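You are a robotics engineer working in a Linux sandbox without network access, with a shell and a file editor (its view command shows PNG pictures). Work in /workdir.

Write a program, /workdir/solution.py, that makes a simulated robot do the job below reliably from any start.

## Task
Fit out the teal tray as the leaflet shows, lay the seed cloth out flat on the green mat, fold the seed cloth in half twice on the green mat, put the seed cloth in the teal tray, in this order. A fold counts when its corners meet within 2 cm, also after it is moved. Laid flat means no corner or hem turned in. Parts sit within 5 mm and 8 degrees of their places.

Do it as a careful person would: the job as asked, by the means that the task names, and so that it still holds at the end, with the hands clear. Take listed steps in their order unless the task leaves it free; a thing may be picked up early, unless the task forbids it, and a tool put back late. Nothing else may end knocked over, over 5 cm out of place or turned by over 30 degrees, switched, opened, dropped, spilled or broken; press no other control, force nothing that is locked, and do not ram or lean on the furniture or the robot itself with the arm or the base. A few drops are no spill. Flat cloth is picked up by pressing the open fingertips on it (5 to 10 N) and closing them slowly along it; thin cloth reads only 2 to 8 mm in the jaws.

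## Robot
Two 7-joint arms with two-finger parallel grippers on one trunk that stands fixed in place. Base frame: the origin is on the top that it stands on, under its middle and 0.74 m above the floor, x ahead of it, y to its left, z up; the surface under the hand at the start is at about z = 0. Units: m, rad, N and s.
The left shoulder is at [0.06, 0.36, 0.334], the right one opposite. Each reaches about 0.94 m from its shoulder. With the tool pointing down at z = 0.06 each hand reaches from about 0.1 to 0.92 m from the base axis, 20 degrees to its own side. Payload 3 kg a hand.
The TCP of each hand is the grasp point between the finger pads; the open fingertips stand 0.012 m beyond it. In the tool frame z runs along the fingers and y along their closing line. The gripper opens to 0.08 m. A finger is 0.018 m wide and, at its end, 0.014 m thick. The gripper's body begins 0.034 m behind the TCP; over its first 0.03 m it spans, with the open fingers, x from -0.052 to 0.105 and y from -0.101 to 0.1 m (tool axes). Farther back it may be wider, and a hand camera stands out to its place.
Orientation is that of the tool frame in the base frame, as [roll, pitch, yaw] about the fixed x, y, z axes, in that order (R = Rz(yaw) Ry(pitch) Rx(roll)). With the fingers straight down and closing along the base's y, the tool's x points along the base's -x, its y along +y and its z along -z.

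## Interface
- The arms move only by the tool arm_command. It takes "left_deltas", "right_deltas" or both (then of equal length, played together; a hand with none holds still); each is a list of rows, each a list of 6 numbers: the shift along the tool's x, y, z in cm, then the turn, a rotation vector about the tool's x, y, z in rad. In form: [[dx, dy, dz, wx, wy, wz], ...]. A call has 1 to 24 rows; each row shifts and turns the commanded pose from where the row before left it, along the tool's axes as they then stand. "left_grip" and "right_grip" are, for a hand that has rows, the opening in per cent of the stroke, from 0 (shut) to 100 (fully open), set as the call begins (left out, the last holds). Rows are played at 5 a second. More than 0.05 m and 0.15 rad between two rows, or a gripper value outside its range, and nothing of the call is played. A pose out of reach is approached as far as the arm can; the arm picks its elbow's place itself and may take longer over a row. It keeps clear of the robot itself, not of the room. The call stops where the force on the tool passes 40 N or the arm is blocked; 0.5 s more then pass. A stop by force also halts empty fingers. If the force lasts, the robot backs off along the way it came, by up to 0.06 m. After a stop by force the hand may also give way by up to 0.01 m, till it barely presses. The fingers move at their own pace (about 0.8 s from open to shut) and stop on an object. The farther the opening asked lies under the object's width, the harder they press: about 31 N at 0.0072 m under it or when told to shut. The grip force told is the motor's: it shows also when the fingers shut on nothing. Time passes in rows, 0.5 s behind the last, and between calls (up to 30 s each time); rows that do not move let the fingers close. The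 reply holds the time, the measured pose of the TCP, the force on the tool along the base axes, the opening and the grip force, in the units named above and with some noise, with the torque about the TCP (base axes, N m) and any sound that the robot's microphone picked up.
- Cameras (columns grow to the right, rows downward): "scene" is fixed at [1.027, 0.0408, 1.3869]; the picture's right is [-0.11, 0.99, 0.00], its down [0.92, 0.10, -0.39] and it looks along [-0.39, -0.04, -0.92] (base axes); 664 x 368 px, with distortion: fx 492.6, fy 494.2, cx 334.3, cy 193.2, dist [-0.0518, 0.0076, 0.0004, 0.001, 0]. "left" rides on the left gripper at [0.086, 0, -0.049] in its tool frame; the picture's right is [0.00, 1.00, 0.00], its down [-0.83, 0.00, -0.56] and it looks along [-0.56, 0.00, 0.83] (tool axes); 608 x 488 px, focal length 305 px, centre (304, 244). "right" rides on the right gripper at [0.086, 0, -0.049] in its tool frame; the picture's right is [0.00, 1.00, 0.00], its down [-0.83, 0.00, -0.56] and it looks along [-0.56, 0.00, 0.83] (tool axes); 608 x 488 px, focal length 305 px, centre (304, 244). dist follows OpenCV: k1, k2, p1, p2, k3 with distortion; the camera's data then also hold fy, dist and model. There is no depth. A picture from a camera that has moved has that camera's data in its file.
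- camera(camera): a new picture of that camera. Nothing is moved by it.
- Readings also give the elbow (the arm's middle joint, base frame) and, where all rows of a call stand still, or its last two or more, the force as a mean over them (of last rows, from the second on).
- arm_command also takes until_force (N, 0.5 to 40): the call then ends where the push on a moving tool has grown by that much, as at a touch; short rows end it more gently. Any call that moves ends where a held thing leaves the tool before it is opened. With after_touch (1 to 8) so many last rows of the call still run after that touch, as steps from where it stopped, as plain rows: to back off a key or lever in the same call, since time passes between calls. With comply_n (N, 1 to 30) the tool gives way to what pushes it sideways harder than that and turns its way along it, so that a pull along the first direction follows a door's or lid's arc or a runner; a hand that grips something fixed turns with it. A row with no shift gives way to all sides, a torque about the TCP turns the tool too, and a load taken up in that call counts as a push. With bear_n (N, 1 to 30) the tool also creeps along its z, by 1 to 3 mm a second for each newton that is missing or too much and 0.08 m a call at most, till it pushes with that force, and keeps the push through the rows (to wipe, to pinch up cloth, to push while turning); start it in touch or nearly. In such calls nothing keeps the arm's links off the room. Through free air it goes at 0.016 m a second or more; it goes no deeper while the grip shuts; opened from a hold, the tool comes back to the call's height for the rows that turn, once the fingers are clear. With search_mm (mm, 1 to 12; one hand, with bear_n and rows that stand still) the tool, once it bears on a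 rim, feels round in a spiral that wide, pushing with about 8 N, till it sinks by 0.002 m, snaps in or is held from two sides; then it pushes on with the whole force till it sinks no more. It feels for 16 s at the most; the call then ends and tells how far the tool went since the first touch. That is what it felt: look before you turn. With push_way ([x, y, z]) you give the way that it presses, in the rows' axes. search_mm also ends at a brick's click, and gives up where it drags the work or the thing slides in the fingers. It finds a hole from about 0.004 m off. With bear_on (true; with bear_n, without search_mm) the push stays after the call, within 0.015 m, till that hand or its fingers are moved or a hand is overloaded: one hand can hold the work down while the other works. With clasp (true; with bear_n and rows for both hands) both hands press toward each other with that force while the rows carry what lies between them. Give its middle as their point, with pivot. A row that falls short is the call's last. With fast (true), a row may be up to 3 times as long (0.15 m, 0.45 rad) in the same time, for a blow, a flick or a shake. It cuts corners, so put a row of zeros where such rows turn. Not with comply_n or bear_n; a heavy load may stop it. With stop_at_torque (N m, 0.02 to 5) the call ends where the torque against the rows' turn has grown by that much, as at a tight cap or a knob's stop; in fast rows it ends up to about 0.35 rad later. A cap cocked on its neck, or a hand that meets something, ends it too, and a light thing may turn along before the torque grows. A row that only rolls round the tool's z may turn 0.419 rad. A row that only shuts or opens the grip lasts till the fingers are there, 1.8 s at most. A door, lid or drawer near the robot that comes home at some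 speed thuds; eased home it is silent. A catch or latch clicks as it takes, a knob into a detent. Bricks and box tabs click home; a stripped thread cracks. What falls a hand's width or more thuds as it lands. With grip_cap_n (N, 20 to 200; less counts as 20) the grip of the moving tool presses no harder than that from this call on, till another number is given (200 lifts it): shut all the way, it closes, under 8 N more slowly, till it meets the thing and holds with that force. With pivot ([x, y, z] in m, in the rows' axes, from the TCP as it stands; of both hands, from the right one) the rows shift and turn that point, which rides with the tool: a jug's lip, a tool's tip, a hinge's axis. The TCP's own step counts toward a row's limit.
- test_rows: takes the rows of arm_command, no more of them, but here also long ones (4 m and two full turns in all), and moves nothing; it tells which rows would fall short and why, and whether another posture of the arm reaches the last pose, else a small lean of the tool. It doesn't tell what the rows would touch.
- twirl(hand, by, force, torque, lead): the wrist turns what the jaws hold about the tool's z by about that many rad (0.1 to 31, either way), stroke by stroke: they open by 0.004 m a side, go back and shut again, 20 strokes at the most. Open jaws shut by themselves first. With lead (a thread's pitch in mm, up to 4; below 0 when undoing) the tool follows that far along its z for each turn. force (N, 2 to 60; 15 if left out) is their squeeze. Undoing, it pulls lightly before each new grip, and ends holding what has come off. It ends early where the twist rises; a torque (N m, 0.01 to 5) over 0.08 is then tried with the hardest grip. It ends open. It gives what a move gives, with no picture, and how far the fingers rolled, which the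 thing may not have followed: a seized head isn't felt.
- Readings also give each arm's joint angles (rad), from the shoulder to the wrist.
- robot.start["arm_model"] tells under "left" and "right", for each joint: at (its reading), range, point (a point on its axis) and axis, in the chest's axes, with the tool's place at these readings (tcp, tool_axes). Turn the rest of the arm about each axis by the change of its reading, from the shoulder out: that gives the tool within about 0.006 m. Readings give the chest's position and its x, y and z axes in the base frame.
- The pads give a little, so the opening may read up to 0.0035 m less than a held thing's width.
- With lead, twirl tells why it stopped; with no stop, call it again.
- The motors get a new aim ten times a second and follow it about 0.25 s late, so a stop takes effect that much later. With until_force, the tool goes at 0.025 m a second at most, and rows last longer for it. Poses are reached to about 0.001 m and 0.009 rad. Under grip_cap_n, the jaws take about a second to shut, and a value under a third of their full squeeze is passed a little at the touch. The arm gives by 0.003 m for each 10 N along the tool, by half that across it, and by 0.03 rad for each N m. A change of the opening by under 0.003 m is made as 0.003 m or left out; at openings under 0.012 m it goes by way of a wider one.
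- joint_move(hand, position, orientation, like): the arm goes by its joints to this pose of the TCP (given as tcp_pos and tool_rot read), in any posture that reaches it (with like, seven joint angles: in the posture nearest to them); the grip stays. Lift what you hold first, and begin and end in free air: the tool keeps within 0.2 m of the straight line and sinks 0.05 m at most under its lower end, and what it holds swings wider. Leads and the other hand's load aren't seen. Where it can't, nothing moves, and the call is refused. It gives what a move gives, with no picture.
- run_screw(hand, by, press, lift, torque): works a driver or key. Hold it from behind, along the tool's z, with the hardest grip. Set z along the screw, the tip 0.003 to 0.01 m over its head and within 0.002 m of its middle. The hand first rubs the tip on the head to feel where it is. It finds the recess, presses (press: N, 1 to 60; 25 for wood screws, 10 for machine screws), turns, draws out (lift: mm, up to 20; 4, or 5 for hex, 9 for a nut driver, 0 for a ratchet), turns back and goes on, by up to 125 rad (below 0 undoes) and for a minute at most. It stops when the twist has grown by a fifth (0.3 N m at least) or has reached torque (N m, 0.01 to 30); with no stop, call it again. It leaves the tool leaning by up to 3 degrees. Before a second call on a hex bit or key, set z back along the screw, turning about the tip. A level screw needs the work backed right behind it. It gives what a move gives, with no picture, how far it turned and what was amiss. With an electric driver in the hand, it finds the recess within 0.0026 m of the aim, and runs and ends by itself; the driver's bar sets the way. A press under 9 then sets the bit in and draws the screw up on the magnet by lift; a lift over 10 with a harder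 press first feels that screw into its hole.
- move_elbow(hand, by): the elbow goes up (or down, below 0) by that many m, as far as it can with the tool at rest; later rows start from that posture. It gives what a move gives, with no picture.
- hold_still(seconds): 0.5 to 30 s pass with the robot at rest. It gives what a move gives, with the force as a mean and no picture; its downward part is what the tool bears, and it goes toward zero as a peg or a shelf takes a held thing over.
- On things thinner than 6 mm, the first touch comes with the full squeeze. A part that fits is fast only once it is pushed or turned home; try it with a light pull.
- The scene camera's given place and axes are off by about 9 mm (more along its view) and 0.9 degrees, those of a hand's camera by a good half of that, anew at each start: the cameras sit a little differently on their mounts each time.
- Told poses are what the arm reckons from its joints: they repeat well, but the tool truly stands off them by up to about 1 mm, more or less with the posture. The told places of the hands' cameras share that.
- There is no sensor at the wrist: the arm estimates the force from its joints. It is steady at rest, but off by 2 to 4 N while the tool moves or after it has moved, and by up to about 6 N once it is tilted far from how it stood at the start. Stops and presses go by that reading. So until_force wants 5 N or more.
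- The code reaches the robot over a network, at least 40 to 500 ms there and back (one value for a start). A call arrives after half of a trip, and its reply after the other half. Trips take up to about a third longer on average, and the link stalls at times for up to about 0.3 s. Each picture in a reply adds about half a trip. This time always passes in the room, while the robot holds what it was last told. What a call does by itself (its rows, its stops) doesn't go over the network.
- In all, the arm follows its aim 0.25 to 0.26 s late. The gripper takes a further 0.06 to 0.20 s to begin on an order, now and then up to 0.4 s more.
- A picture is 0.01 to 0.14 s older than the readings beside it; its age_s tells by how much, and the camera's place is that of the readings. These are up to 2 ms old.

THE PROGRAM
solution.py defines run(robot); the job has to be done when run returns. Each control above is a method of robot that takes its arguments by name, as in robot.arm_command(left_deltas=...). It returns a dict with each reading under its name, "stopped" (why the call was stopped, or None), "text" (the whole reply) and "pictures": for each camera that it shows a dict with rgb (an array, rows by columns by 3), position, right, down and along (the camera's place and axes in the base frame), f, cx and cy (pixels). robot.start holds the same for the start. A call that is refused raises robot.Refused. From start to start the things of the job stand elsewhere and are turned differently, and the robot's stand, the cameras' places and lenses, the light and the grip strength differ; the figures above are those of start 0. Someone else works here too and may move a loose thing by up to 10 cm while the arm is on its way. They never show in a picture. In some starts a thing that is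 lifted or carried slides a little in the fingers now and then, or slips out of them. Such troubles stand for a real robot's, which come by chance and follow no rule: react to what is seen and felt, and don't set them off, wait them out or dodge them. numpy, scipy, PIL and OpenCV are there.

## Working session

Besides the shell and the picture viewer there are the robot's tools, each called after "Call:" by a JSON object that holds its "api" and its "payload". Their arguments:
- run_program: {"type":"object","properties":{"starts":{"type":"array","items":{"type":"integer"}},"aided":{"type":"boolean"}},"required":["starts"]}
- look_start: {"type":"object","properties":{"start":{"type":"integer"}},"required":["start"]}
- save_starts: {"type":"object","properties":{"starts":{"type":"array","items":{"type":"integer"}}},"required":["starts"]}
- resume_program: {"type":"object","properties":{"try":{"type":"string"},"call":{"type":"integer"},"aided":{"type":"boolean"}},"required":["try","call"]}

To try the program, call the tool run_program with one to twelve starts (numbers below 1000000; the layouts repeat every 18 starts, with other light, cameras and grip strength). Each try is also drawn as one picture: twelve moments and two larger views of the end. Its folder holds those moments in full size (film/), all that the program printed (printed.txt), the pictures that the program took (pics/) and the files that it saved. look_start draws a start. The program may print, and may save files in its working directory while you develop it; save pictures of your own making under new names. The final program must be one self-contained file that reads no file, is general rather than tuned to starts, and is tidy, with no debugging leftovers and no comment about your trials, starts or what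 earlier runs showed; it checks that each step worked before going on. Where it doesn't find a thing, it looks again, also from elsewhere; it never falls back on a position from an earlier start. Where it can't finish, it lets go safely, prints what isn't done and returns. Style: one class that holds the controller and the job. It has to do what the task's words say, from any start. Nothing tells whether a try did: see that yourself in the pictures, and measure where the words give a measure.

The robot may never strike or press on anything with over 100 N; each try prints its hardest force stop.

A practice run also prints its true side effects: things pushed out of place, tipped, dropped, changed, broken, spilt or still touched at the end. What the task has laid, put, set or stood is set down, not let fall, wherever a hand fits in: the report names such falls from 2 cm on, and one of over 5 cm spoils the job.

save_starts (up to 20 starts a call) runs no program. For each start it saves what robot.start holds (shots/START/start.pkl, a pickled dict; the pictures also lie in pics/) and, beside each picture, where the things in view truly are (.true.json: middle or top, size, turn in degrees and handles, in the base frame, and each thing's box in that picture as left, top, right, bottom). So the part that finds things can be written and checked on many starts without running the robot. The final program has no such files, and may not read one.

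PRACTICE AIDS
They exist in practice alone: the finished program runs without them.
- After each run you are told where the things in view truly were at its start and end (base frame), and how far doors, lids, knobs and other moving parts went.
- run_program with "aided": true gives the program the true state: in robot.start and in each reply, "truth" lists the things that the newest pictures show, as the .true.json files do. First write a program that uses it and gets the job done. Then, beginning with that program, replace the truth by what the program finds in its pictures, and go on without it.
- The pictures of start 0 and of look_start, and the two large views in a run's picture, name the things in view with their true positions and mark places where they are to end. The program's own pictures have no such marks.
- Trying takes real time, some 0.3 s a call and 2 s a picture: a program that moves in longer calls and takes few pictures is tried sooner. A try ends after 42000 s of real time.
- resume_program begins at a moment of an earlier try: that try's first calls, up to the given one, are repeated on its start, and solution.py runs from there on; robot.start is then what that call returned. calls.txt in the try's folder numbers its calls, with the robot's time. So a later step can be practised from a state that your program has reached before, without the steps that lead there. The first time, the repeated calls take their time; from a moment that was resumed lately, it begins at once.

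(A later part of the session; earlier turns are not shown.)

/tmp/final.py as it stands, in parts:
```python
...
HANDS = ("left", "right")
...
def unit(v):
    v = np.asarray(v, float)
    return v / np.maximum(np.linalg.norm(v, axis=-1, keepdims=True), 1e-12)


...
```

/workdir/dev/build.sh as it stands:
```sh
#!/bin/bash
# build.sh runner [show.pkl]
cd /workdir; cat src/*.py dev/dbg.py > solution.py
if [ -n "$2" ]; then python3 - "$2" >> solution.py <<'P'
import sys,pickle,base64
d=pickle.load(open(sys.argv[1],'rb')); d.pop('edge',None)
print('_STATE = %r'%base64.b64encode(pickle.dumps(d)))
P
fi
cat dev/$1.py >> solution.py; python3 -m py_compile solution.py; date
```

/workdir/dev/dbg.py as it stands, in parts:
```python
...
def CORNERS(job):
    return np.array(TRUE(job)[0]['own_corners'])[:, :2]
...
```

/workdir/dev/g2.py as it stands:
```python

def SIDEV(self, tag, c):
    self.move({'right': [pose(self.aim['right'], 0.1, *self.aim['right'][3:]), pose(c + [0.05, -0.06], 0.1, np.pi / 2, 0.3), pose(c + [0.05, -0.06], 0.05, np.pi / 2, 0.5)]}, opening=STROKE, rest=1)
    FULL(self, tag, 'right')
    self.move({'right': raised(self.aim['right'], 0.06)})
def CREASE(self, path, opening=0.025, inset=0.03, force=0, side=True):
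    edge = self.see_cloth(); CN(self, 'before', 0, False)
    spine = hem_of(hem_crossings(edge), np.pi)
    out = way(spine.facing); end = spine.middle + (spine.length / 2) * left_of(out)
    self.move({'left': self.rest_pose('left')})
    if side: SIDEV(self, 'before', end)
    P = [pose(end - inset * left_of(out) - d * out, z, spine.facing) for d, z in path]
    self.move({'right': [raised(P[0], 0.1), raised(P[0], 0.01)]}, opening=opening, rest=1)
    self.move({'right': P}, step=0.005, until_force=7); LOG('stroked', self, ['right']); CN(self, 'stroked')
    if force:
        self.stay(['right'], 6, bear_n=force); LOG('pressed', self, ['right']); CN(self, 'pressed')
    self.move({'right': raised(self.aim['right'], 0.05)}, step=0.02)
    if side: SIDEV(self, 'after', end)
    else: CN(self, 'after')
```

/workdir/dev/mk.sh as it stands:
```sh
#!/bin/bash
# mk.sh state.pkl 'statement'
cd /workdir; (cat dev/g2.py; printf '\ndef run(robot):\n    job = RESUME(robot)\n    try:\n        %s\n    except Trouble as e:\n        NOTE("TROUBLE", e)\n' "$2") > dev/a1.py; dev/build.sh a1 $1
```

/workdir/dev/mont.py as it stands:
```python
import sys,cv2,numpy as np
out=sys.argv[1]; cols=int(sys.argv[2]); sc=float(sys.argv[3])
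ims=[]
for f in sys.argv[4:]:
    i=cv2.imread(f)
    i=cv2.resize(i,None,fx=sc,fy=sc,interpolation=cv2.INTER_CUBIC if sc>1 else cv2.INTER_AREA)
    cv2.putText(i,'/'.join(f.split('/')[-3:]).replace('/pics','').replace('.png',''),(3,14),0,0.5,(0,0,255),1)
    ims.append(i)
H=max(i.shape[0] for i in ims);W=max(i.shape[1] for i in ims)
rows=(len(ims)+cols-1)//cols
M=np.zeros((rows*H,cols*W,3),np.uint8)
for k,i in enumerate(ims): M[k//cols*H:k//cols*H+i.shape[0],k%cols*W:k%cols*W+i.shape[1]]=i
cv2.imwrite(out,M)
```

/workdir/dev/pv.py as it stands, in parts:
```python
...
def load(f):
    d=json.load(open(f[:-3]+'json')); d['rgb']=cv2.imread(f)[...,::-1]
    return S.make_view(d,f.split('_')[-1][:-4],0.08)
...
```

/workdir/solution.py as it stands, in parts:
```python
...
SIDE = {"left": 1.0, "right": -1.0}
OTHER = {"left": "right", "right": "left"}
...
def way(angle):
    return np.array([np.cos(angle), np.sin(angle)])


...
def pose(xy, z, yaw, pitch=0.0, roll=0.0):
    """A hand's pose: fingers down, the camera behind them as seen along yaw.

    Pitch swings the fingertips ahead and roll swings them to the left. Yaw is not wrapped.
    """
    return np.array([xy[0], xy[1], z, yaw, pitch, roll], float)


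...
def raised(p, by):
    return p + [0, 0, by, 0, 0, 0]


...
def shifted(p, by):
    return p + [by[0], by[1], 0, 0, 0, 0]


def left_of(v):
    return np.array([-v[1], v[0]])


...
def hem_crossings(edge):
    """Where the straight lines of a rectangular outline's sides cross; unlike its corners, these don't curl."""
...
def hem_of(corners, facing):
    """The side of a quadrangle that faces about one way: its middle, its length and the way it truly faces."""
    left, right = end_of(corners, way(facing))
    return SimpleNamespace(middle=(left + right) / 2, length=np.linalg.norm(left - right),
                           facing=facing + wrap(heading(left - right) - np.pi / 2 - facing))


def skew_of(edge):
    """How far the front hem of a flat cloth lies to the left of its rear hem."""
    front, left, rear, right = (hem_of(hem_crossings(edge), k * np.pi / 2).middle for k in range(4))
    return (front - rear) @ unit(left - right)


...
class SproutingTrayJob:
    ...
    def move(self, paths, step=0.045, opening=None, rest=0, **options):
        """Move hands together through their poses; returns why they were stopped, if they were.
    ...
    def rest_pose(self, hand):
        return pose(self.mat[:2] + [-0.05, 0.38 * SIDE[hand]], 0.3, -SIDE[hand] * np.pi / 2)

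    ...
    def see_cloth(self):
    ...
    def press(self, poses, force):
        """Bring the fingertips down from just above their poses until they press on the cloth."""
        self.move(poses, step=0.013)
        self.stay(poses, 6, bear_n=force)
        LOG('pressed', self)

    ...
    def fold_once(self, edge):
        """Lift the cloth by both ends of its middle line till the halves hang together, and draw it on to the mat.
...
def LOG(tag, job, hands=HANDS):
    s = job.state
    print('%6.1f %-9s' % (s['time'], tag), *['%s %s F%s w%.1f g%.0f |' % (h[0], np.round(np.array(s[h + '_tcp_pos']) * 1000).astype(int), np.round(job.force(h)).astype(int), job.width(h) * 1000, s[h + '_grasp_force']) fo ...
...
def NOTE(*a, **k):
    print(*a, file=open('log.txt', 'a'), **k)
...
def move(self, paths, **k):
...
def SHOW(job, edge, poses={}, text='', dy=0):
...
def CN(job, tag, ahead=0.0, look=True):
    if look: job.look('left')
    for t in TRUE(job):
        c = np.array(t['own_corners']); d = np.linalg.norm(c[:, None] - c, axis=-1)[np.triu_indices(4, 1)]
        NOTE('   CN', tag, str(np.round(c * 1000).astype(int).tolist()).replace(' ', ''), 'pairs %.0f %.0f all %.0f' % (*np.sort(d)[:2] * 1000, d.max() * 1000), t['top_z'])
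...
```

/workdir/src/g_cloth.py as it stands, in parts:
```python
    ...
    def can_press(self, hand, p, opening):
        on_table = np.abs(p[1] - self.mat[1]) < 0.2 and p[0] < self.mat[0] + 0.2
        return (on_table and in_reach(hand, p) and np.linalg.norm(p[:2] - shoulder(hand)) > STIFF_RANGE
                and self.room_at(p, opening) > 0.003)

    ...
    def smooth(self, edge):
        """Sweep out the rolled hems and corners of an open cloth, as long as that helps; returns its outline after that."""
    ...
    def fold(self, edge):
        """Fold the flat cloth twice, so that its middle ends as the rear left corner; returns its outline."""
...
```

```bash
cd /workdir && cat >> dev/g2.py <<'E'
def NUDGE(self, edge, by, z=None, force=5, inset=(0.025, 0.04), opening=0.025):
    hand = 'left' if by > 0 else 'right'
    hem = hem_of(hem_crossings(edge), 0.0); aside = SIDE[hand] * left_of(way(hem.facing))
    p = pose(hem.middle - inset[0] * way(hem.facing) + (hem.length / 2 - inset[1]) * aside, z or 0.022, hem.facing)
    self.move({OTHER[hand]: self.rest_pose(OTHER[hand])})
    self.move({hand: [raised(p, 0.1), raised(p, 0.015)]}, opening=opening, rest=1)
    if z:
        self.move({hand: p}, step=0.005, rest=1); LOG('down', self, [hand]); CN(self, 'down')
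        self.move({hand: shifted(p, abs(by) * aside)}, step=0.003, rest=1)
    else:
        self.press({hand: p}, force); CN(self, 'down')
        self.move({hand: shifted(self.aim[hand], abs(by) * aside)}, step=0.003, rest=1, bear_n=force)
    LOG('dragged', self, [hand]); CN(self, 'dragged')
    self.move({hand: raised(self.aim[hand], 0.04)}, step=0.01, rest=2); CN(self, 'after')
def T1(job):
    e = job.see_cloth(); NOTE('skew', skew_of(e)); job.fold_once(e); e = job.see_cloth(); CN(job, 'FOLDED', 0, False); SHOW(job, e)
    NUDGE(job, e, -0.008, z=0.0165); NUDGE(job, e, -0.008)
E
ls runs/124_start62/show*pkl | tail -1; ls runs/124_start70/show*pkl | tail -1; python3 - <<'E'
import sys,pickle,glob; sys.path.insert(0,'/workdir')
from solution import *
for d in sorted(glob.glob('/workdir/runs/124_*')):
    f=sorted(glob.glob(d+'/show*pkl'))[-1]; s=pickle.load(open(f,'rb')); print(f, round(1000*skew_of(s['edge']),1), np.round(1000*np.array(s['truth'][0]['own_corners'])).tolist())
E
```

```text
runs/124_start62/show_11.pkl
runs/124_start70/show_09.pkl
/workdir/runs/124_start60/show_18.pkl -9.5 [[688.0, -135.0, 1.0], [375.0, -141.0, 1.0], [356.0, 155.0, 13.0], [659.0, 179.0, 1.0]]
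/workdir/runs/124_start62/show_11.pkl 2.4 [[395.0, -150.0, 18.0], [687.0, -149.0, 1.0], [687.0, 167.0, 3.0], [391.0, 163.0, 16.0]]
/workdir/runs/124_start64/show_16.pkl -4.1 [[690.0, -107.0, 1.0], [688.0, 204.0, 1.0], [393.0, 213.0, 16.0], [389.0, -103.0, 16.0]]
/workdir/runs/124_start68/show_10.pkl 1.5 [[690.0, 166.0, 1.0], [691.0, -147.0, 1.0], [388.0, -152.0, 16.0], [386.0, 162.0, 16.0]]
/workdir/runs/124_start70/show_09.pkl 3.6 [[384.0, -150.0, 16.0], [391.0, 162.0, 17.0], [690.0, 169.0, 1.0], [690.0, -147.0, 1.0]]
/workdir/runs/124_start71/show_39.pkl 1.6 [[691.0, -107.0, 1.0], [380.0, -100.0, 1.0], [396.0, 209.0, 14.0], [687.0, 208.0, 1.0]]
```

```bash
cd /workdir && sed -i "s/e = job.see_cloth(); NOTE('skew'/e = job.smooth(job.see_cloth()); NOTE('skew'/" dev/g2.py && dev/mk.sh runs/124_start70/show_09.pkl 'T1(job)'
```

```text
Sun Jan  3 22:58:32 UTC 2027
```

Call:
{"api": "resume_program", "payload": {"try": "124_start70", "call": 213, "aided": true}}

```text
start 70: the program ran to its end; ended at 382 s after 54 calls; force stops 0; side effects: none; picture: runs/131_start70/film.png
truly, at the start (base frame, m): teal tray middle [0.529, 0.32, 0.016], turned 88.0 degrees; bamboo lath middle [0.556, -0.466, 0.01], turned 117.0 degrees; bamboo lath middle [0.544, -0.342, 0.022], turned 88.0 degrees; bamboo lath middle [0.546, -0.288, 0.022], turned 88.0 degrees; bamboo lath middle [0.548, -0.234, 0.022], turned 88.0 degrees; white seed label middle [0.377, -0.28, 0.049], turned 88.0 degrees; seed cloth middle [0.512, 0.004, 0.025], its own corners [[0.61, 0.024, 0.013], [0.527, 0.016, 0.001], [0.417, 0.003, 0.001], [0.543, -0.028, 0.033]], 14% lying open; teal tray top [0.536, 0.32, 0.016], turned 88.0 degrees; parts board middle [0.515, -0.314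, 0.014], turned 88.0 degrees
truly, at the end (base frame, m): teal tray middle [0.529, 0.32, 0.016], turned 88.0 degrees; bamboo lath middle [0.556, -0.466, 0.01], turned 117.0 degrees; bamboo lath middle [0.544, -0.342, 0.022], turned 88.0 degrees; bamboo lath middle [0.546, -0.288, 0.022], turned 88.0 degrees; bamboo lath middle [0.548, -0.234, 0.022], turned 88.0 degrees; white seed label middle [0.377, -0.28, 0.049], turned 88.0 degrees; seed cloth middle [0.548, 0.0, 0.002], its own corners [[0.62, -0.162, 0.001], [0.623, 0.156, 0.001], [0.624, 0.16, 0.002], [0.621, -0.157, 0.006]], 51% lying open; green mat top [0.51, 0.005, 0.0], turned 90.0 degrees; teal tray top [0.536, 0.32, 0.016], turned 88.0 degrees; parts board middle [0.515, -0.314, 0.014], turned 88.0 degrees; leaflet middle [0.188, -0.021, 0.133], turned 94.0 degrees
```

```bash
cd /workdir; grep -E "CN|skew|pressed|down|dragged|^show" runs/131_start70/log.txt | cut -c1-150; grep camera runs/131_start70/calls.txt | tail -14 | paste - - - -
```

```text
show 1 V[open] area 0.99 open 0.96
skew 0.0029042114114880774
show 2 fold area 1.01 open 0.99
 337.0 pressed   l [531 146  14] F[ 0 -1  5] w44.0 g0 | r [ 533 -130   14] F[2 0 3] w43.5 g0 |  rt598
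   CN pinched [[396,-153,7],[396,161,14],[669,171,1],[671,-147,1]] pairs 273 275 all 424 0.028
   CN up [[756,-155,-43],[752,159,-40],[768,165,-40],[763,-152,-34]] pairs 12 17 all 320 0.113
   CN laid [[620,-155,1],[621,163,1],[621,166,2],[620,-151,7]] pairs 3 7 all 321 0.025
   CN FOLDED [[620,-154,1],[621,163,1],[621,166,3],[620,-150,7]] pairs 4 7 all 320 0.011
show 3  area 0.51 open 0.50
 370.2 down      r [ 597 -114   16] F[1 1 1] w24.6 g0 |  rt666
   CN down [[620,-155,1],[621,163,1],[621,166,3],[621,-150,5]] pairs 4 6 all 321 0.006
 371.7 dragged   r [ 597 -123   16] F[1 1 1] w24.6 g0 |  rt670
   CN dragged [[620,-155,1],[621,163,1],[621,166,3],[622,-151,4]] pairs 4 5 all 321 0.006
   CN after [[620,-155,1],[621,163,1],[621,166,3],[621,-150,7]] pairs 4 8 all 321 0.009
 378.6 pressed   l [460 384 301] F[ 2 -1  1] w79.5 g0 | r [ 597 -114   15] F[0 0 2] w24.6 g0 |  rt680
   CN down [[620,-154,1],[621,163,1],[621,166,3],[622,-150,2]] pairs 4 5 all 320 0.006
 380.1 dragged   r [ 597 -122   15] F[0 2 5] w24.6 g0 |  rt684
   CN dragged [[620,-162,1],[623,156,1],[624,159,2],[622,-158,2]] pairs 3 5 all 321 0.007
   CN after [[620,-162,1],[623,156,1],[624,160,2],[621,-157,6]] pairs 4 7 all 322 0.009
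217 303.3 s camera	226 330.4 s camera	227 330.5 s camera	240 345.7 s camera
243 352.1 s camera	245 357.1 s camera	249 362.8 s camera	250 362.9 s camera
254 370.3 s camera	256 371.8 s camera	258 373.6 s camera	263 378.7 s camera
265 380.1 s camera	267 382.1 s camera		
```

```bash
cd /workdir && cat > dev/t_stage.py <<'E'
"""first attempts: where the corners drift apart"""
import sys,glob,re,numpy as np
rows=[]
for d in sorted(sum([glob.glob('/workdir/runs/%s_start*'%r) for r in sys.argv[1:]],[])):
    L=open(d+'/log.txt').read().split('\n')
    i=next((k for k,l in enumerate(L) if l.startswith('   skew')),None)
    if i is None: continue
    G=lambda l:np.array(eval(re.search(r'\[\[.*\]\]',l).group(0)))
    c=G(next(l for l in L[i:] if l.startswith('   corners'))); m=c[:,:2].mean(0)
    o=[np.argmax((c[:,:2]-m)@w) for w in ((1,-1),(-1,-1),(-1,1),(1,1))]
    S={}; n=0
    for l in L[i:]:
        if l.startswith(('TROUBLE','ROUND')): break
        if l.startswith('   CN'):
            t=l.split()[1]
            if t=='FOLDED': n+=1
            S[t+str(n)]=G(l)[o]
    if 'FOLDED2' not in S: continue
    f=S['FOLDED1']; yc=(f[1,1]+f[2,1])/2; out='%s sk%5s'%(d.split('start')[1],L[i].split()[1])
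    for t in ('FOLDED1','astride1','pinched1'):
        c=S[t]; out+=' |%3d%3d as%3d x%3d'%(c[1,1]-c[0,1],c[3,1]-c[2,1],(yc-c[1,1])-(c[2,1]-yc),c[1,0]-c[2,0])
    c=S['turned1']; out+=' | z%3d%3d%3d'%(c[1,2]-c[0,2],c[1,2]-c[2,2],c[2,2]-c[3,2])
    c=S['FOLDED2']; out+=' | %3d%3d%3d  y%3d%3d%3d  %2d'%(c[0,0]-c[1,0],c[2,0]-c[1,0],c[3,0]-c[2,0],*(c[1:,1]-c[0,1]),np.linalg.norm(c[:,None]-c,axis=-1).max())
    rows.append((float(L[i].split()[1]),out))
for _,r in sorted(rows): print(r)
E
python3 dev/t_stage.py 123 129
```

```text
65 sk-14.4 |  3-11 as  0 x  3 |  3-11 as -3 x  4 |  2-17 as 12 x -6 | z-10  1-22 | -11  2-15  y  5  3  1  15
82 sk-13.7 |  6-10 as  0 x  1 |  6 -9 as  4 x  4 |  4-16 as 11 x -4 | z -8 -1-25 |  -7  0-23  y  6  2 -2  24
72 sk -5.6 |  3 -4 as  0 x  2 |  2 -4 as -3 x  5 |  3-12 as 13 x -7 | z -8  4-14 |  -6  1 -7  y  4  1 -1  14
75 sk -5.6 |  6 -6 as  0 x  2 |  5 -6 as  3 x  2 |  4 -7 as  2 x  2 | z -3  1 -9 |  -2  6 -6  y  1  3  1  11
78 sk -3.1 | -7 -6 as  0 x  1 | -8 -5 as  3 x  1 | -8 -5 as  7 x -6 | z-12 -1 -9 |  -4  0 -2  y -2 -5 -7   7
68 sk -2.1 |  1 -3 as  0 x -1 |  0 -3 as -3 x -1 |  0 -2 as  7 x -8 | z -8 -1 -4 |  -8 -1 -2  y  4  2  2   8
81 sk -2.1 |  3 -4 as  0 x  2 |  3 -5 as  0 x  2 |  2 -4 as  5 x -2 | z -7  0 -5 |  -9  0 -5  y  6  4  4  10
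60 sk -0.8 | -1 -4 as  0 x -1 | -1 -4 as  2 x -1 | -2 -4 as  3 x -2 | z -5 -2 -9 |  -7  0 -3  y -5 -4 -3   8
77 sk  1.0 |  1 -2 as  0 x  2 |  1 -3 as -3 x -2 | -3 -4 as -6 x -2 | z -5  6 -6 | -12  3 -6  y  6 10 11  18
79 sk  1.1 | -6  4 as  0 x  1 | -6  4 as  1 x  6 |-12  3 as -5 x 12 | z-20  3 -5 | -18  2 -5  y -1  7  0  21
73 sk  1.4 | -3  2 as  0 x -1 | -2  1 as  3 x  1 | -7  0 as -3 x  4 | z-12 -1 -6 | -13  0 -3  y  2  4  0  15
64 sk  1.5 | -4  2 as  0 x  0 | -4  1 as  3 x -1 | -6  0 as  3 x -3 | z-12  0 -6 | -11  2 -2  y -4  0 -1  13
80 sk  4.5 | -3 -1 as  0 x  0 | -3 -1 as  4 x  0 | -3 -3 as  4 x -4 | z -3  0 -8 |  -4  2 -4  y -4 -2 -4   7
74 sk  5.0 | -5  6 as  0 x  0 | -5  6 as  0 x  1 | -9  5 as -8 x  7 | z-11  2 -4 | -15  0 -2  y  0  8  0  19
66 sk  5.7 | -8  6 as  0 x -2 | -7  5 as  3 x -1 |-14  2 as -8 x  7 | z-22 -4 -5 | -19 -3 -2  y  2  1 -3  19
76 sk  6.3 | -9  2 as  0 x  1 |-10  1 as  7 x  3 |-15 -1 as -8 x 12 | z-32  2-11 | -17  0 -9  y  2  9  1  19
83 sk  6.3 | -7  3 as  0 x  0 | -7  3 as  3 x  1 | -9 -1 as  2 x -1 | z-14 -2 -7 | -14  1 -3  y  1  5  2  16
61 sk  6.6 | -9  4 as  0 x  2 | -9  4 as  3 x  2 |-14  2 as -4 x  7 | z-23 -1-11 | -21  0 -3  y  6  9  4  22
71 sk  9.2 |-12  6 as  0 x  0 |-12  7 as  4 x  1 |-15  5 as -6 x  5 | z-15  0 -5 | -11 -2 -3  y  3  3 -4  12
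62 sk 10.1 | -7  2 as  0 x -2 | -7  3 as  3 x -2 |-10  0 as-13 x  8 | z-19  2 -8 | -19  1 -7  y  4  9  6  21
70 sk 10.9 | -1 -3 as  0 x  1 | -1 -4 as  3 x -7 | -2 -4 as  0 x -6 | z -5  7-16 | -10  3 -7  y  2  0  7  20
67 sk 11.2 | -6  7 as  0 x  0 | -5  7 as  4 x  1 |-13  3 as -2 x  5 | z-16  8  0 | -23  5 -1  y  6 12  9  30
```

```bash
cd /workdir && cat >> dev/g2.py <<'E'
def TSKEW(job):
    c = CORNERS(job); f, l, r, t = (hem_of(c, k * np.pi / 2).middle for k in range(4)); return 1000 * (f - r) @ unit(l - t)
def PULL(self, edge, by, force=6, opening=0.0):
    """by > 0 lowers the skew"""
    corners = hem_crossings(edge); middle = corners.mean(0)
    out = way(hem_of(corners, np.pi / 2).facing + np.sign(by) * np.pi / 4)
    poses = {}
    for hand in HANDS:
        poses[hand] = next(p for p in (pose(middle + SIDE[hand] * r * out, 0.022, -SIDE[hand] * np.pi / 2) for r in np.arange(0.18, 0.05, -0.01)) if self.can_press(hand, p, opening))
    self.move({h: [raised(p, 0.1), raised(p, 0.025)] for h, p in poses.items()}, opening=opening, rest=1)
    self.press(poses, force); CN(self, 'down'); NOTE('true skew %.1f' % TSKEW(self))
    self.move({h: shifted(self.aim[h], SIDE[h] * abs(by) / 2 * out) for h in HANDS}, step=0.002, rest=2, bear_n=force)
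    LOG('dragged', self); CN(self, 'dragged'); NOTE('true skew %.1f' % TSKEW(self))
    self.move({h: raised(self.aim[h], 0.04) for h in HANDS}, step=0.01)
    e = self.see_cloth(); CN(self, 'after', 0, False); NOTE('by', by, 'true skew %.1f' % TSKEW(self), 'seen %.1f' % (1000 * skew_of(e))); SHOW(self, e)
    return e
def T2(job):
    e = job.smooth(job.see_cloth()); NOTE('true skew %.1f' % TSKEW(job), 'seen %.1f' % (1000 * skew_of(e)))
    for by in (0.006, 0.012, -0.012, -0.02, 0.02): e = PULL(job, e, by)
E
dev/mk.sh runs/124_start70/show_09.pkl 'T2(job)'
```

```text
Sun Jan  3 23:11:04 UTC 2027
```

Call:
{"api": "resume_program", "payload": {"try": "124_start70", "call": 213, "aided": true}}

```text
start 70: the program ran to its end; ended at 394 s after 65 calls; force stops 0; side effects: none; picture: runs/132_start70/film.png
truly, at the start (base frame, m): teal tray middle [0.529, 0.32, 0.016], turned 88.0 degrees; bamboo lath middle [0.556, -0.466, 0.01], turned 117.0 degrees; bamboo lath middle [0.544, -0.342, 0.022], turned 88.0 degrees; bamboo lath middle [0.546, -0.288, 0.022], turned 88.0 degrees; bamboo lath middle [0.548, -0.234, 0.022], turned 88.0 degrees; white seed label middle [0.377, -0.28, 0.049], turned 88.0 degrees; seed cloth middle [0.512, 0.004, 0.025], its own corners [[0.61, 0.024, 0.013], [0.527, 0.016, 0.001], [0.417, 0.003, 0.001], [0.543, -0.028, 0.033]], 14% lying open; teal tray top [0.536, 0.32, 0.016], turned 88.0 degrees; parts board middle [0.515, -0.314, 0.014], turned 88.0 degrees
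truly, at the end (base frame, m): teal tray middle [0.529, 0.32, 0.016], turned 88.0 degrees; bamboo lath middle [0.556, -0.466, 0.01], turned 117.0 degrees; bamboo lath middle [0.544, -0.342, 0.022], turned 88.0 degrees; bamboo lath middle [0.546, -0.288, 0.022], turned 88.0 degrees; bamboo lath middle [0.548, -0.234, 0.022], turned 88.0 degrees; white seed label middle [0.377, -0.28, 0.049], turned 88.0 degrees; seed cloth middle [0.539, 0.011, 0.002], its own corners [[0.388, -0.147, 0.017], [0.385, 0.165, 0.014], [0.695, 0.172, 0.001], [0.695, -0.145, 0.001]], 100% lying open; green mat top [0.51, 0.005, 0.0], turned 90.0 degrees; teal tray top [0.536, 0.32, 0.016], turned 88.0 degrees; parts board middle [0.515, -0.314, 0.014], turned 88.0 degrees; leaflet middle [0.188, -0.021, 0.133], turned 94.0 degrees
```

```bash
cd /workdir; grep -E "CN|skew|dragged" runs/132_start70/log.txt | cut -c1-150; python3 dev/mont.py v/a.png 3 1 runs/132_start70/show_0*.png
```

```text
true skew 7.0 seen 3.0
   CN down [[378,-152,6],[380,162,15],[690,169,1],[692,-147,1]] pairs 310 314 all 448 0.015
true skew 6.0
 337.6 dragged   l [416 120  14] F[ 1 -3  6] w0.0 g20 | r [ 662 -119   14] F[-1  1  6] w0.0 g21 |  rt36
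   CN dragged [[379,-153,7],[379,163,15],[690,169,1],[694,-148,1]] pairs 311 315 all 448 0.015
true skew 3.5
   CN after [[379,-153,7],[379,162,14],[690,169,1],[692,-148,1]] pairs 311 313 all 448 0.014
by 0.006 true skew 5.0 seen 1.3
   CN down [[379,-153,7],[380,162,15],[690,169,1],[692,-148,1]] pairs 310 313 all 448 0.015
true skew 5.5
 350.1 dragged   l [414 122  14] F[ 1 -2  5] w0.0 g20 | r [ 666 -122   13] F[0 2 6] w0.0 g20 |  rt51
   CN dragged [[382,-151,8],[377,165,15],[688,168,1],[696,-150,1]] pairs 311 314 all 449 0.015
true skew -4.4
   CN after [[382,-151,7],[380,162,14],[689,167,1],[695,-150,1]] pairs 309 313 all 444 0.014
by 0.012 true skew -0.9 seen -5.7
   CN down [[384,-150,10],[380,162,14],[690,167,1],[695,-150,1]] pairs 310 311 all 444 0.014
true skew -1.9
 361.6 dragged   l [664 136  14] F[-1 -3  6] w0.0 g20 | r [ 410 -119   14] F[2 2 6] w0.0 g19 |  rt67
   CN dragged [[383,-153,13],[382,162,14],[694,170,1],[692,-148,1]] pairs 309 312 all 449 0.014
true skew 7.0
   CN after [[381,-152,9],[382,162,14],[693,170,1],[692,-147,1]] pairs 311 311 all 448 0.014
by -0.012 true skew 7.5 seen 2.9
   CN down [[382,-152,9],[382,162,14],[694,169,1],[692,-147,1]] pairs 310 312 all 448 0.014
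true skew 7.0
 374.8 dragged   l [667 143  15] F[-3 -4  7] w0.0 g20 | r [ 410 -122   14] F[1 2 6] w0.0 g19 |  rt84
   CN dragged [[387,-154,19],[391,159,14],[701,172,9],[689,-141,1]] pairs 303 310 all 453 0.019
true skew 20.8
   CN after [[390,-145,19],[390,160,14],[697,173,1],[689,-141,1]] pairs 300 305 all 442 0.019
by -0.02 true skew 12.4 seen 10.7
   CN down [[390,-145,19],[391,159,15],[697,173,1],[690,-141,1]] pairs 301 304 all 442 0.019
true skew 12.9
 387.0 dragged   l [415 126  14] F[ 1 -3  5] w0.0 g19 | r [ 677 -118   14] F[1 3 6] w0.0 g20 |  rt98
   CN dragged [[387,-147,17],[385,166,15],[696,171,1],[698,-146,1]] pairs 311 311 all 444 0.017
true skew 1.0
   CN after [[388,-147,17],[385,165,14],[695,172,1],[695,-145,1]] pairs 307 310 all 443 0.017
by 0.02 true skew 3.0 seen 0.1
```

View /workdir/v/a.png

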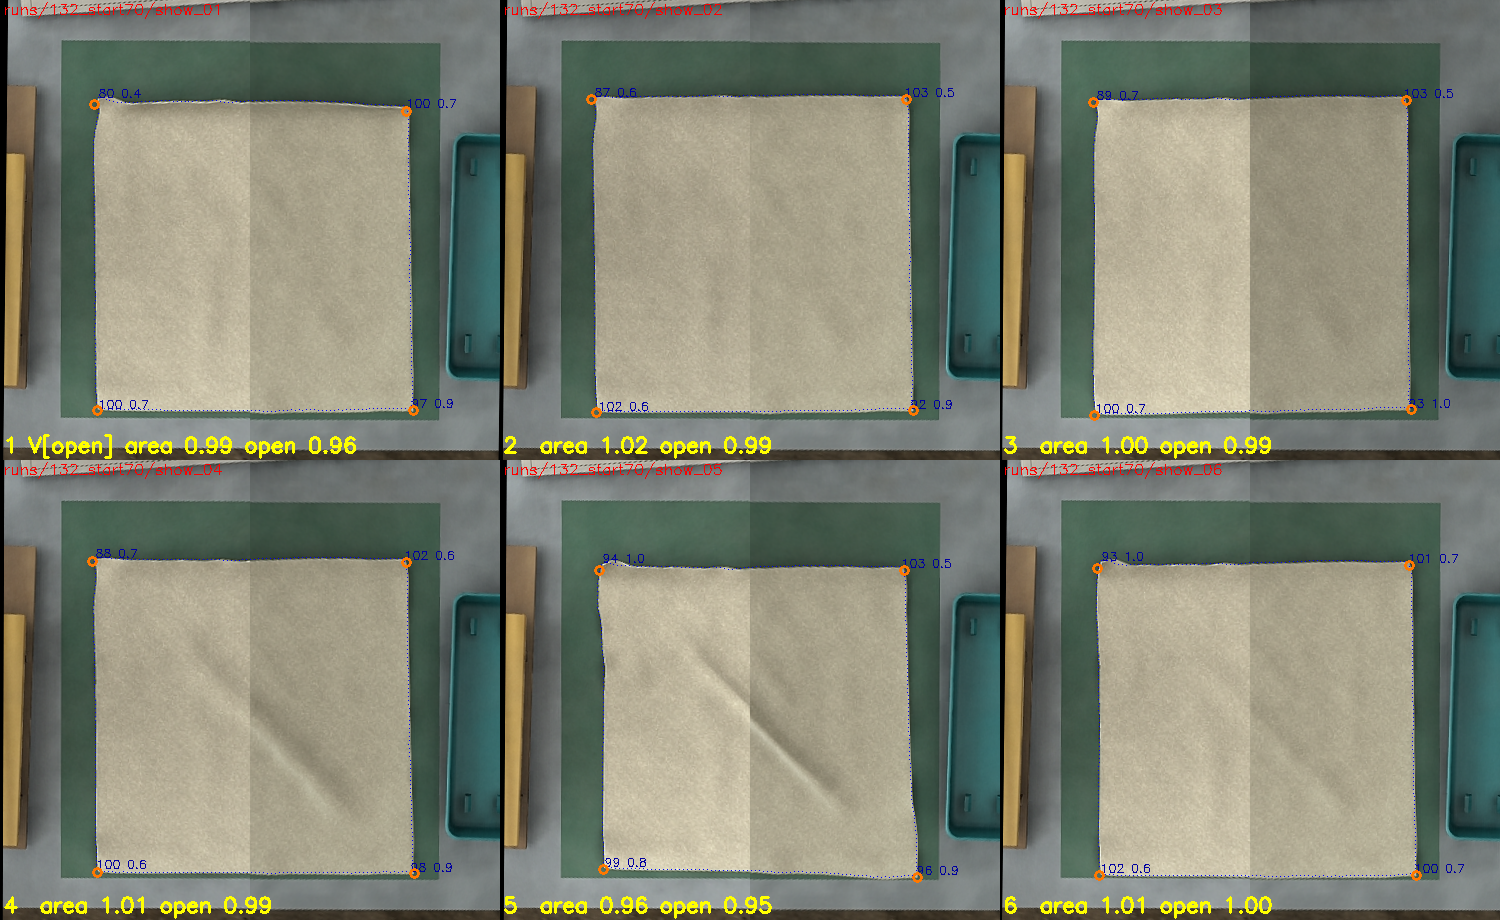

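```bash
cd /workdir && cat >> dev/g2.py <<'E'
def T3(job, *pulls):
    e = job.smooth(job.see_cloth())
    for by in pulls: e = PULL(job, e, by)
    job.fold(e)
E
dev/mk.sh runs/124_start70/show_09.pkl 'T3(job, 0.013)'
```

```text
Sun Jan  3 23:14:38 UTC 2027
```

Call:
{"api": "resume_program", "payload": {"try": "124_start70", "call": 213, "aided": true}}

```text
start 70: the program ran to its end; ended at 442 s after 85 calls; force stops 0; side effects: none; picture: runs/133_start70/film.png
truly, at the start (base frame, m): teal tray middle [0.529, 0.32, 0.016], turned 88.0 degrees; bamboo lath middle [0.556, -0.466, 0.01], turned 117.0 degrees; bamboo lath middle [0.544, -0.342, 0.022], turned 88.0 degrees; bamboo lath middle [0.546, -0.288, 0.022], turned 88.0 degrees; bamboo lath middle [0.548, -0.234, 0.022], turned 88.0 degrees; white seed label middle [0.377, -0.28, 0.049], turned 88.0 degrees; seed cloth middle [0.512, 0.004, 0.025], its own corners [[0.61, 0.024, 0.013], [0.527, 0.016, 0.001], [0.417, 0.003, 0.001], [0.543, -0.028, 0.033]], 14% lying open; teal tray top [0.536, 0.32, 0.016], turned 88.0 degrees; parts board middle [0.515, -0.314, 0.014], turned 88.0 degrees
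truly, at the end (base frame, m): teal tray middle [0.529, 0.32, 0.016], turned 88.0 degrees; bamboo lath middle [0.556, -0.466, 0.01], turned 117.0 degrees; bamboo lath middle [0.544, -0.342, 0.022], turned 88.0 degrees; bamboo lath middle [0.546, -0.288, 0.022], turned 88.0 degrees; bamboo lath middle [0.548, -0.234, 0.022], turned 88.0 degrees; white seed label middle [0.377, -0.28, 0.049], turned 88.0 degrees; seed cloth middle [0.592, -0.009, 0.004], its own corners [[0.665, -0.086, 0.005], [0.666, -0.085, 0.006], [0.663, -0.088, 0.006], [0.656, -0.086, 0.001]], 27% lying open; green mat top [0.51, 0.005, 0.0], turned 90.0 degrees; teal tray top [0.536, 0.32, 0.016], turned 88.0 degrees; parts board middle [0.515, -0.314, 0.014], turned 88.0 degrees; leaflet middle [0.188, -0.021, 0.133], turned 94.0 degrees
```

```bash
cd /workdir; grep -E "CN|skew|blunt" runs/133_start70/log.txt | cut -c1-150; dev/mk.sh runs/124_start70/show_09.pkl 'T3(job)'
```

```text
   CN down [[378,-152,7],[381,162,15],[690,169,1],[691,-147,1]] pairs 309 313 all 448 0.015
true skew 7.0
   CN dragged [[383,-151,8],[378,165,16],[688,167,1],[697,-150,1]] pairs 310 314 all 449 0.016
true skew -5.4
   CN after [[383,-151,8],[380,162,15],[689,167,1],[695,-149,1]] pairs 309 312 all 443 0.015
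by 0.013 true skew -0.9 seen -6.8
   skew -6.8
   CN pinched [[399,-151,7],[397,163,14],[670,168,1],[674,-150,1]] pairs 273 275 all 419 0.028
   CN up [[753,-153,-42],[753,162,-41],[769,163,-42],[761,-153,-34]] pairs 11 16 all 316 0.113
   CN laid [[620,-153,1],[620,164,1],[621,163,2],[620,-153,5]] pairs 2 4 all 317 0.025
   CN FOLDED [[620,-153,1],[620,164,1],[621,163,2],[620,-153,6]] pairs 2 5 all 317 0.009
   CN astride [[593,-137,1],[591,147,1],[592,147,2],[593,-137,6]] pairs 1 5 all 284 0.072
   CN pinched [[602,-121,1],[597,131,1],[598,131,2],[602,-120,6]] pairs 1 5 all 252 0.072
   CN turned [[610,-80,30],[615,-71,29],[620,-76,35],[607,-73,37]] pairs 9 10 all 13 0.192
   CN laid [[665,-86,5],[666,-85,6],[662,-88,6],[656,-86,1]] pairs 2 4 all 11 0.044
   CN FOLDED [[665,-86,5],[666,-85,6],[663,-88,6],[656,-86,1]] pairs 2 3 all 11 0.014
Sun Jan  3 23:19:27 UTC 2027
```

Call:
{"api": "resume_program", "payload": {"try": "124_start70", "call": 213, "aided": true}}

```text
start 70: the program ran to its end; ended at 426 s after 74 calls; force stops 0; side effects: none; picture: runs/134_start70/film.png
truly, at the start (base frame, m): teal tray middle [0.529, 0.32, 0.016], turned 88.0 degrees; bamboo lath middle [0.556, -0.466, 0.01], turned 117.0 degrees; bamboo lath middle [0.544, -0.342, 0.022], turned 88.0 degrees; bamboo lath middle [0.546, -0.288, 0.022], turned 88.0 degrees; bamboo lath middle [0.548, -0.234, 0.022], turned 88.0 degrees; white seed label middle [0.377, -0.28, 0.049], turned 88.0 degrees; seed cloth middle [0.512, 0.004, 0.025], its own corners [[0.61, 0.024, 0.013], [0.527, 0.016, 0.001], [0.417, 0.003, 0.001], [0.543, -0.028, 0.033]], 14% lying open; teal tray top [0.536, 0.32, 0.016], turned 88.0 degrees; parts board middle [0.515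, -0.314, 0.014], turned 88.0 degrees
truly, at the end (base frame, m): teal tray middle [0.529, 0.32, 0.016], turned 88.0 degrees; bamboo lath middle [0.556, -0.466, 0.01], turned 117.0 degrees; bamboo lath middle [0.544, -0.342, 0.022], turned 88.0 degrees; bamboo lath middle [0.546, -0.288, 0.022], turned 88.0 degrees; bamboo lath middle [0.548, -0.234, 0.022], turned 88.0 degrees; white seed label middle [0.377, -0.28, 0.049], turned 88.0 degrees; seed cloth middle [0.591, -0.01, 0.004], its own corners [[0.662, -0.089, 0.005], [0.665, -0.086, 0.006], [0.663, -0.09, 0.006], [0.652, -0.088, 0.001]], 26% lying open; green mat top [0.51, 0.005, 0.0], turned 90.0 degrees; teal tray top [0.536, 0.32, 0.016], turned 88.0 degrees; parts board middle [0.515, -0.314, 0.014], turned 88.0 degrees; leaflet middle [0.188, -0.021, 0.133], turned 94.0 degrees
```

```bash
cd /workdir; grep -E "CN|skew|blunt" runs/134_start70/log.txt | cut -c1-150; python3 dev/mont.py v/a.png 3 1 runs/133_start70/snap_0*.png runs/134_start70/snap_0*.png
```

```text
   skew 3.1
   CN pinched [[397,-153,7],[395,162,14],[669,171,1],[671,-147,1]] pairs 274 274 all 423 0.028
   CN up [[756,-153,-44],[752,161,-40],[772,167,-40],[763,-149,-36]] pairs 11 21 all 320 0.112
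   CN laid [[619,-153,1],[620,164,1],[620,167,2],[619,-150,7]] pairs 3 7 all 320 0.025
   CN FOLDED [[619,-153,1],[619,164,1],[620,167,3],[619,-149,7]] pairs 4 7 all 320 0.011
   CN astride [[591,-140,1],[590,147,1],[590,150,3],[592,-136,8]] pairs 4 8 all 290 0.071
   CN pinched [[600,-121,1],[597,131,1],[598,133,2],[600,-117,8]] pairs 2 8 all 254 0.071
   CN turned [[612,-84,28],[617,-75,27],[622,-78,30],[608,-79,36]] pairs 7 10 all 15 0.189
   CN laid [[662,-89,5],[664,-86,6],[663,-90,6],[652,-87,1]] pairs 2 4 all 13 0.042
   CN FOLDED [[662,-89,5],[665,-86,6],[663,-90,6],[652,-88,1]] pairs 2 4 all 14 0.016
```

View /workdir/v/a.png

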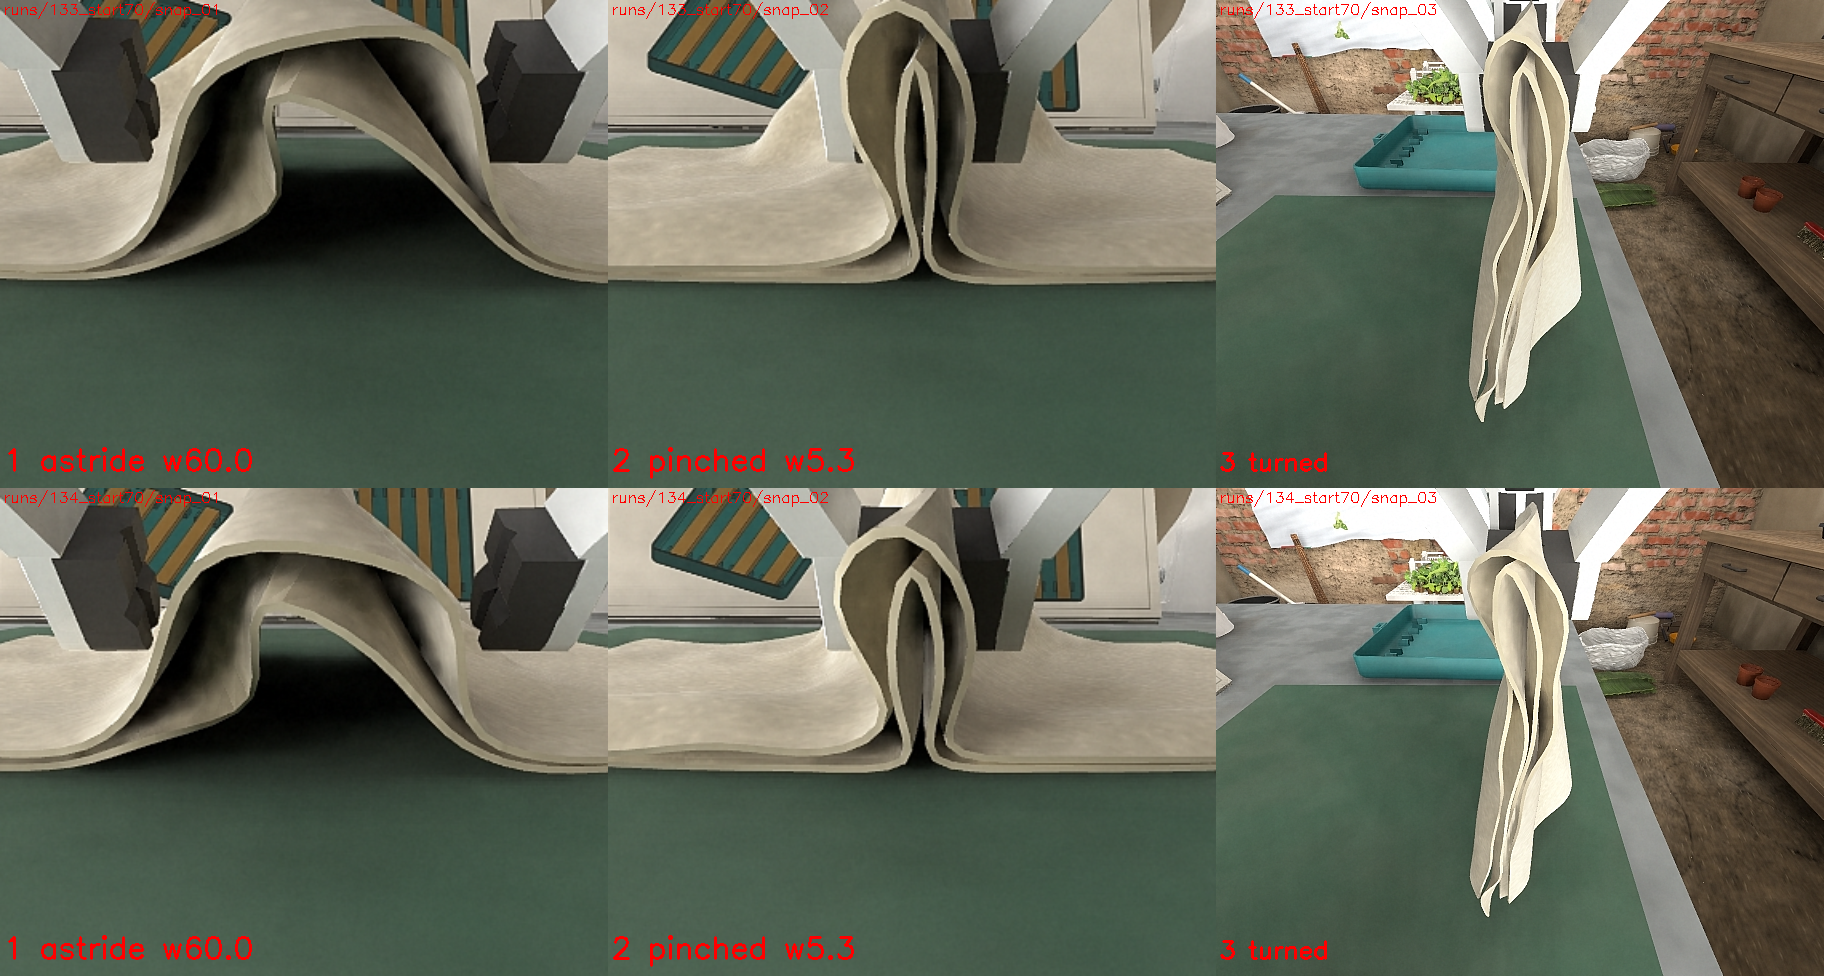

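```bash
cd /workdir && python3 dev/mont.py v/a.png 4 0.95 runs/129_start81/show_2[01].png runs/129_start79/show_2[67].png runs/129_start82/show_22.png runs/129_start72/show_18.png runs/129_start77/show_15.png runs/129_start78/show_11.png; awk '/ROUND DONE/{f=1} f' runs/129_start82/log.txt | cut -c1-130 | head -20; grep -A6 "ROUND DONE" runs/129_start7[2356]/log.txt | grep -E "pressed|lifted" | cut -c1-90
```

```text
ROUND DONE
   tray [539.8 380.9] 0.0 ([0.54, 0.381, 0.016], 90.0)
1172.2 pressed   l [580 355  36] F[2 0 2] w44.0 g0 | r [ 461 -325  300] F[ 0  0 -2] w80.1 g0 |  rt2020
1182.8 pinch     l [579 355  32] F[2 0 8] w0.0 g34 | r [ 461 -325  300] F[ 0  0 -2] w80.1 g0 |  rt2077
1185.4 lifted    l [578 355  44] F[2 0 1] w0.0 g34 | r [ 461 -325  300] F[ 0  0 -1] w80.1 g0 |  rt2090
   tray [539.6 380.8] 0.1 ([0.54, 0.381, 0.016], 90.0)
1210.1 pressed   l [560 355  38] F[ 2 -1  3] w44.0 g0 | r [ 460 -326  300] F[-1  0 -2] w80.1 g0 |  rt2111
1219.4 pinch     l [560 355  32] F[ 1 -3  8] w0.0 g27 | r [ 460 -326  300] F[-1  0 -2] w80.1 g0 |  rt2157
1221.9 lifted    l [559 355  45] F[ 2 -1  1] w0.0 g27 | r [ 460 -326  300] F[-1  0 -2] w80.1 g0 |  rt2169
   tray [539.8 380.9] 0.0 ([0.54, 0.381, 0.016], 90.0)
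1246.7 pressed   l [540 355  37] F[ 2 -1  3] w43.5 g0 | r [ 460 -326  300] F[-1  0 -1] w80.1 g0 |  rt2192
1256.7 pinch     l [540 355  32] F[ 2 -2  6] w0.0 g29 | r [ 460 -326  300] F[-2  0 -1] w80.1 g0 |  rt2251
1259.0 lifted    l [539 355  45] F[ 1 -1  0] w0.0 g29 | r [ 460 -326  300] F[-2  0 -1] w80.1 g0 |  rt2263
   tray [539.7 380.7] 0.1 ([0.54, 0.381, 0.016], 90.0)
1286.2 pressed   l [520 355  38] F[ 2 -1  3] w43.5 g0 | r [ 461 -325  300] F[-1 -1 -1] w80.1 g0 |  rt2285
1293.7 pinch     l [520 354  33] F[1 0 3] w0.0 g32 | r [ 461 -325  300] F[-2  0 -1] w80.1 g0 |  rt2307
1296.2 lifted    l [519 355  48] F[2 0 1] w0.0 g32 | r [ 461 -325  300] F[-2 -1 -2] w80.1 g0 |  rt2318
UNFOLDED
runs/129_start72/log.txt- 808.5 pressed   l [561 304  33] F[-1  3  3] w43.9 g0 | r [ 460 -
runs/129_start72/log.txt- 818.1 lifted    l [560 304  44] F[1 2 0] w2.3 g42 | r [ 460 -375
runs/129_start73/log.txt-1071.9 pressed   l [580 300  35] F[1 0 2] w43.9 g0 | r [ 463 -376
runs/129_start73/log.txt-1081.3 lifted    l [579 301  45] F[ 1 -1  1] w0.0 g22 | r [ 463 -
runs/129_start73/log.txt-1103.6 pressed   l [561 302  36] F[ 0 -1  2] w43.7 g0 | r [ 463 -
runs/129_start75/log.txt- 851.6 pressed   l [592 295  33] F[-1  0  2] w43.4 g0 | r [ 461 -
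runs/129_start75/log.txt- 861.2 lifted    l [590 295  44] F[-1  0  0] w2.2 g40 | r [ 461 -
runs/129_start76/log.txt-1288.2 pressed   l [571 350  33] F[-1  2  3] w44.0 g0 | r [ 460 -
runs/129_start76/log.txt-1296.8 lifted    l [568 350  44] F[ 0  3 -1] w2.2 g31 | r [ 460 -
```

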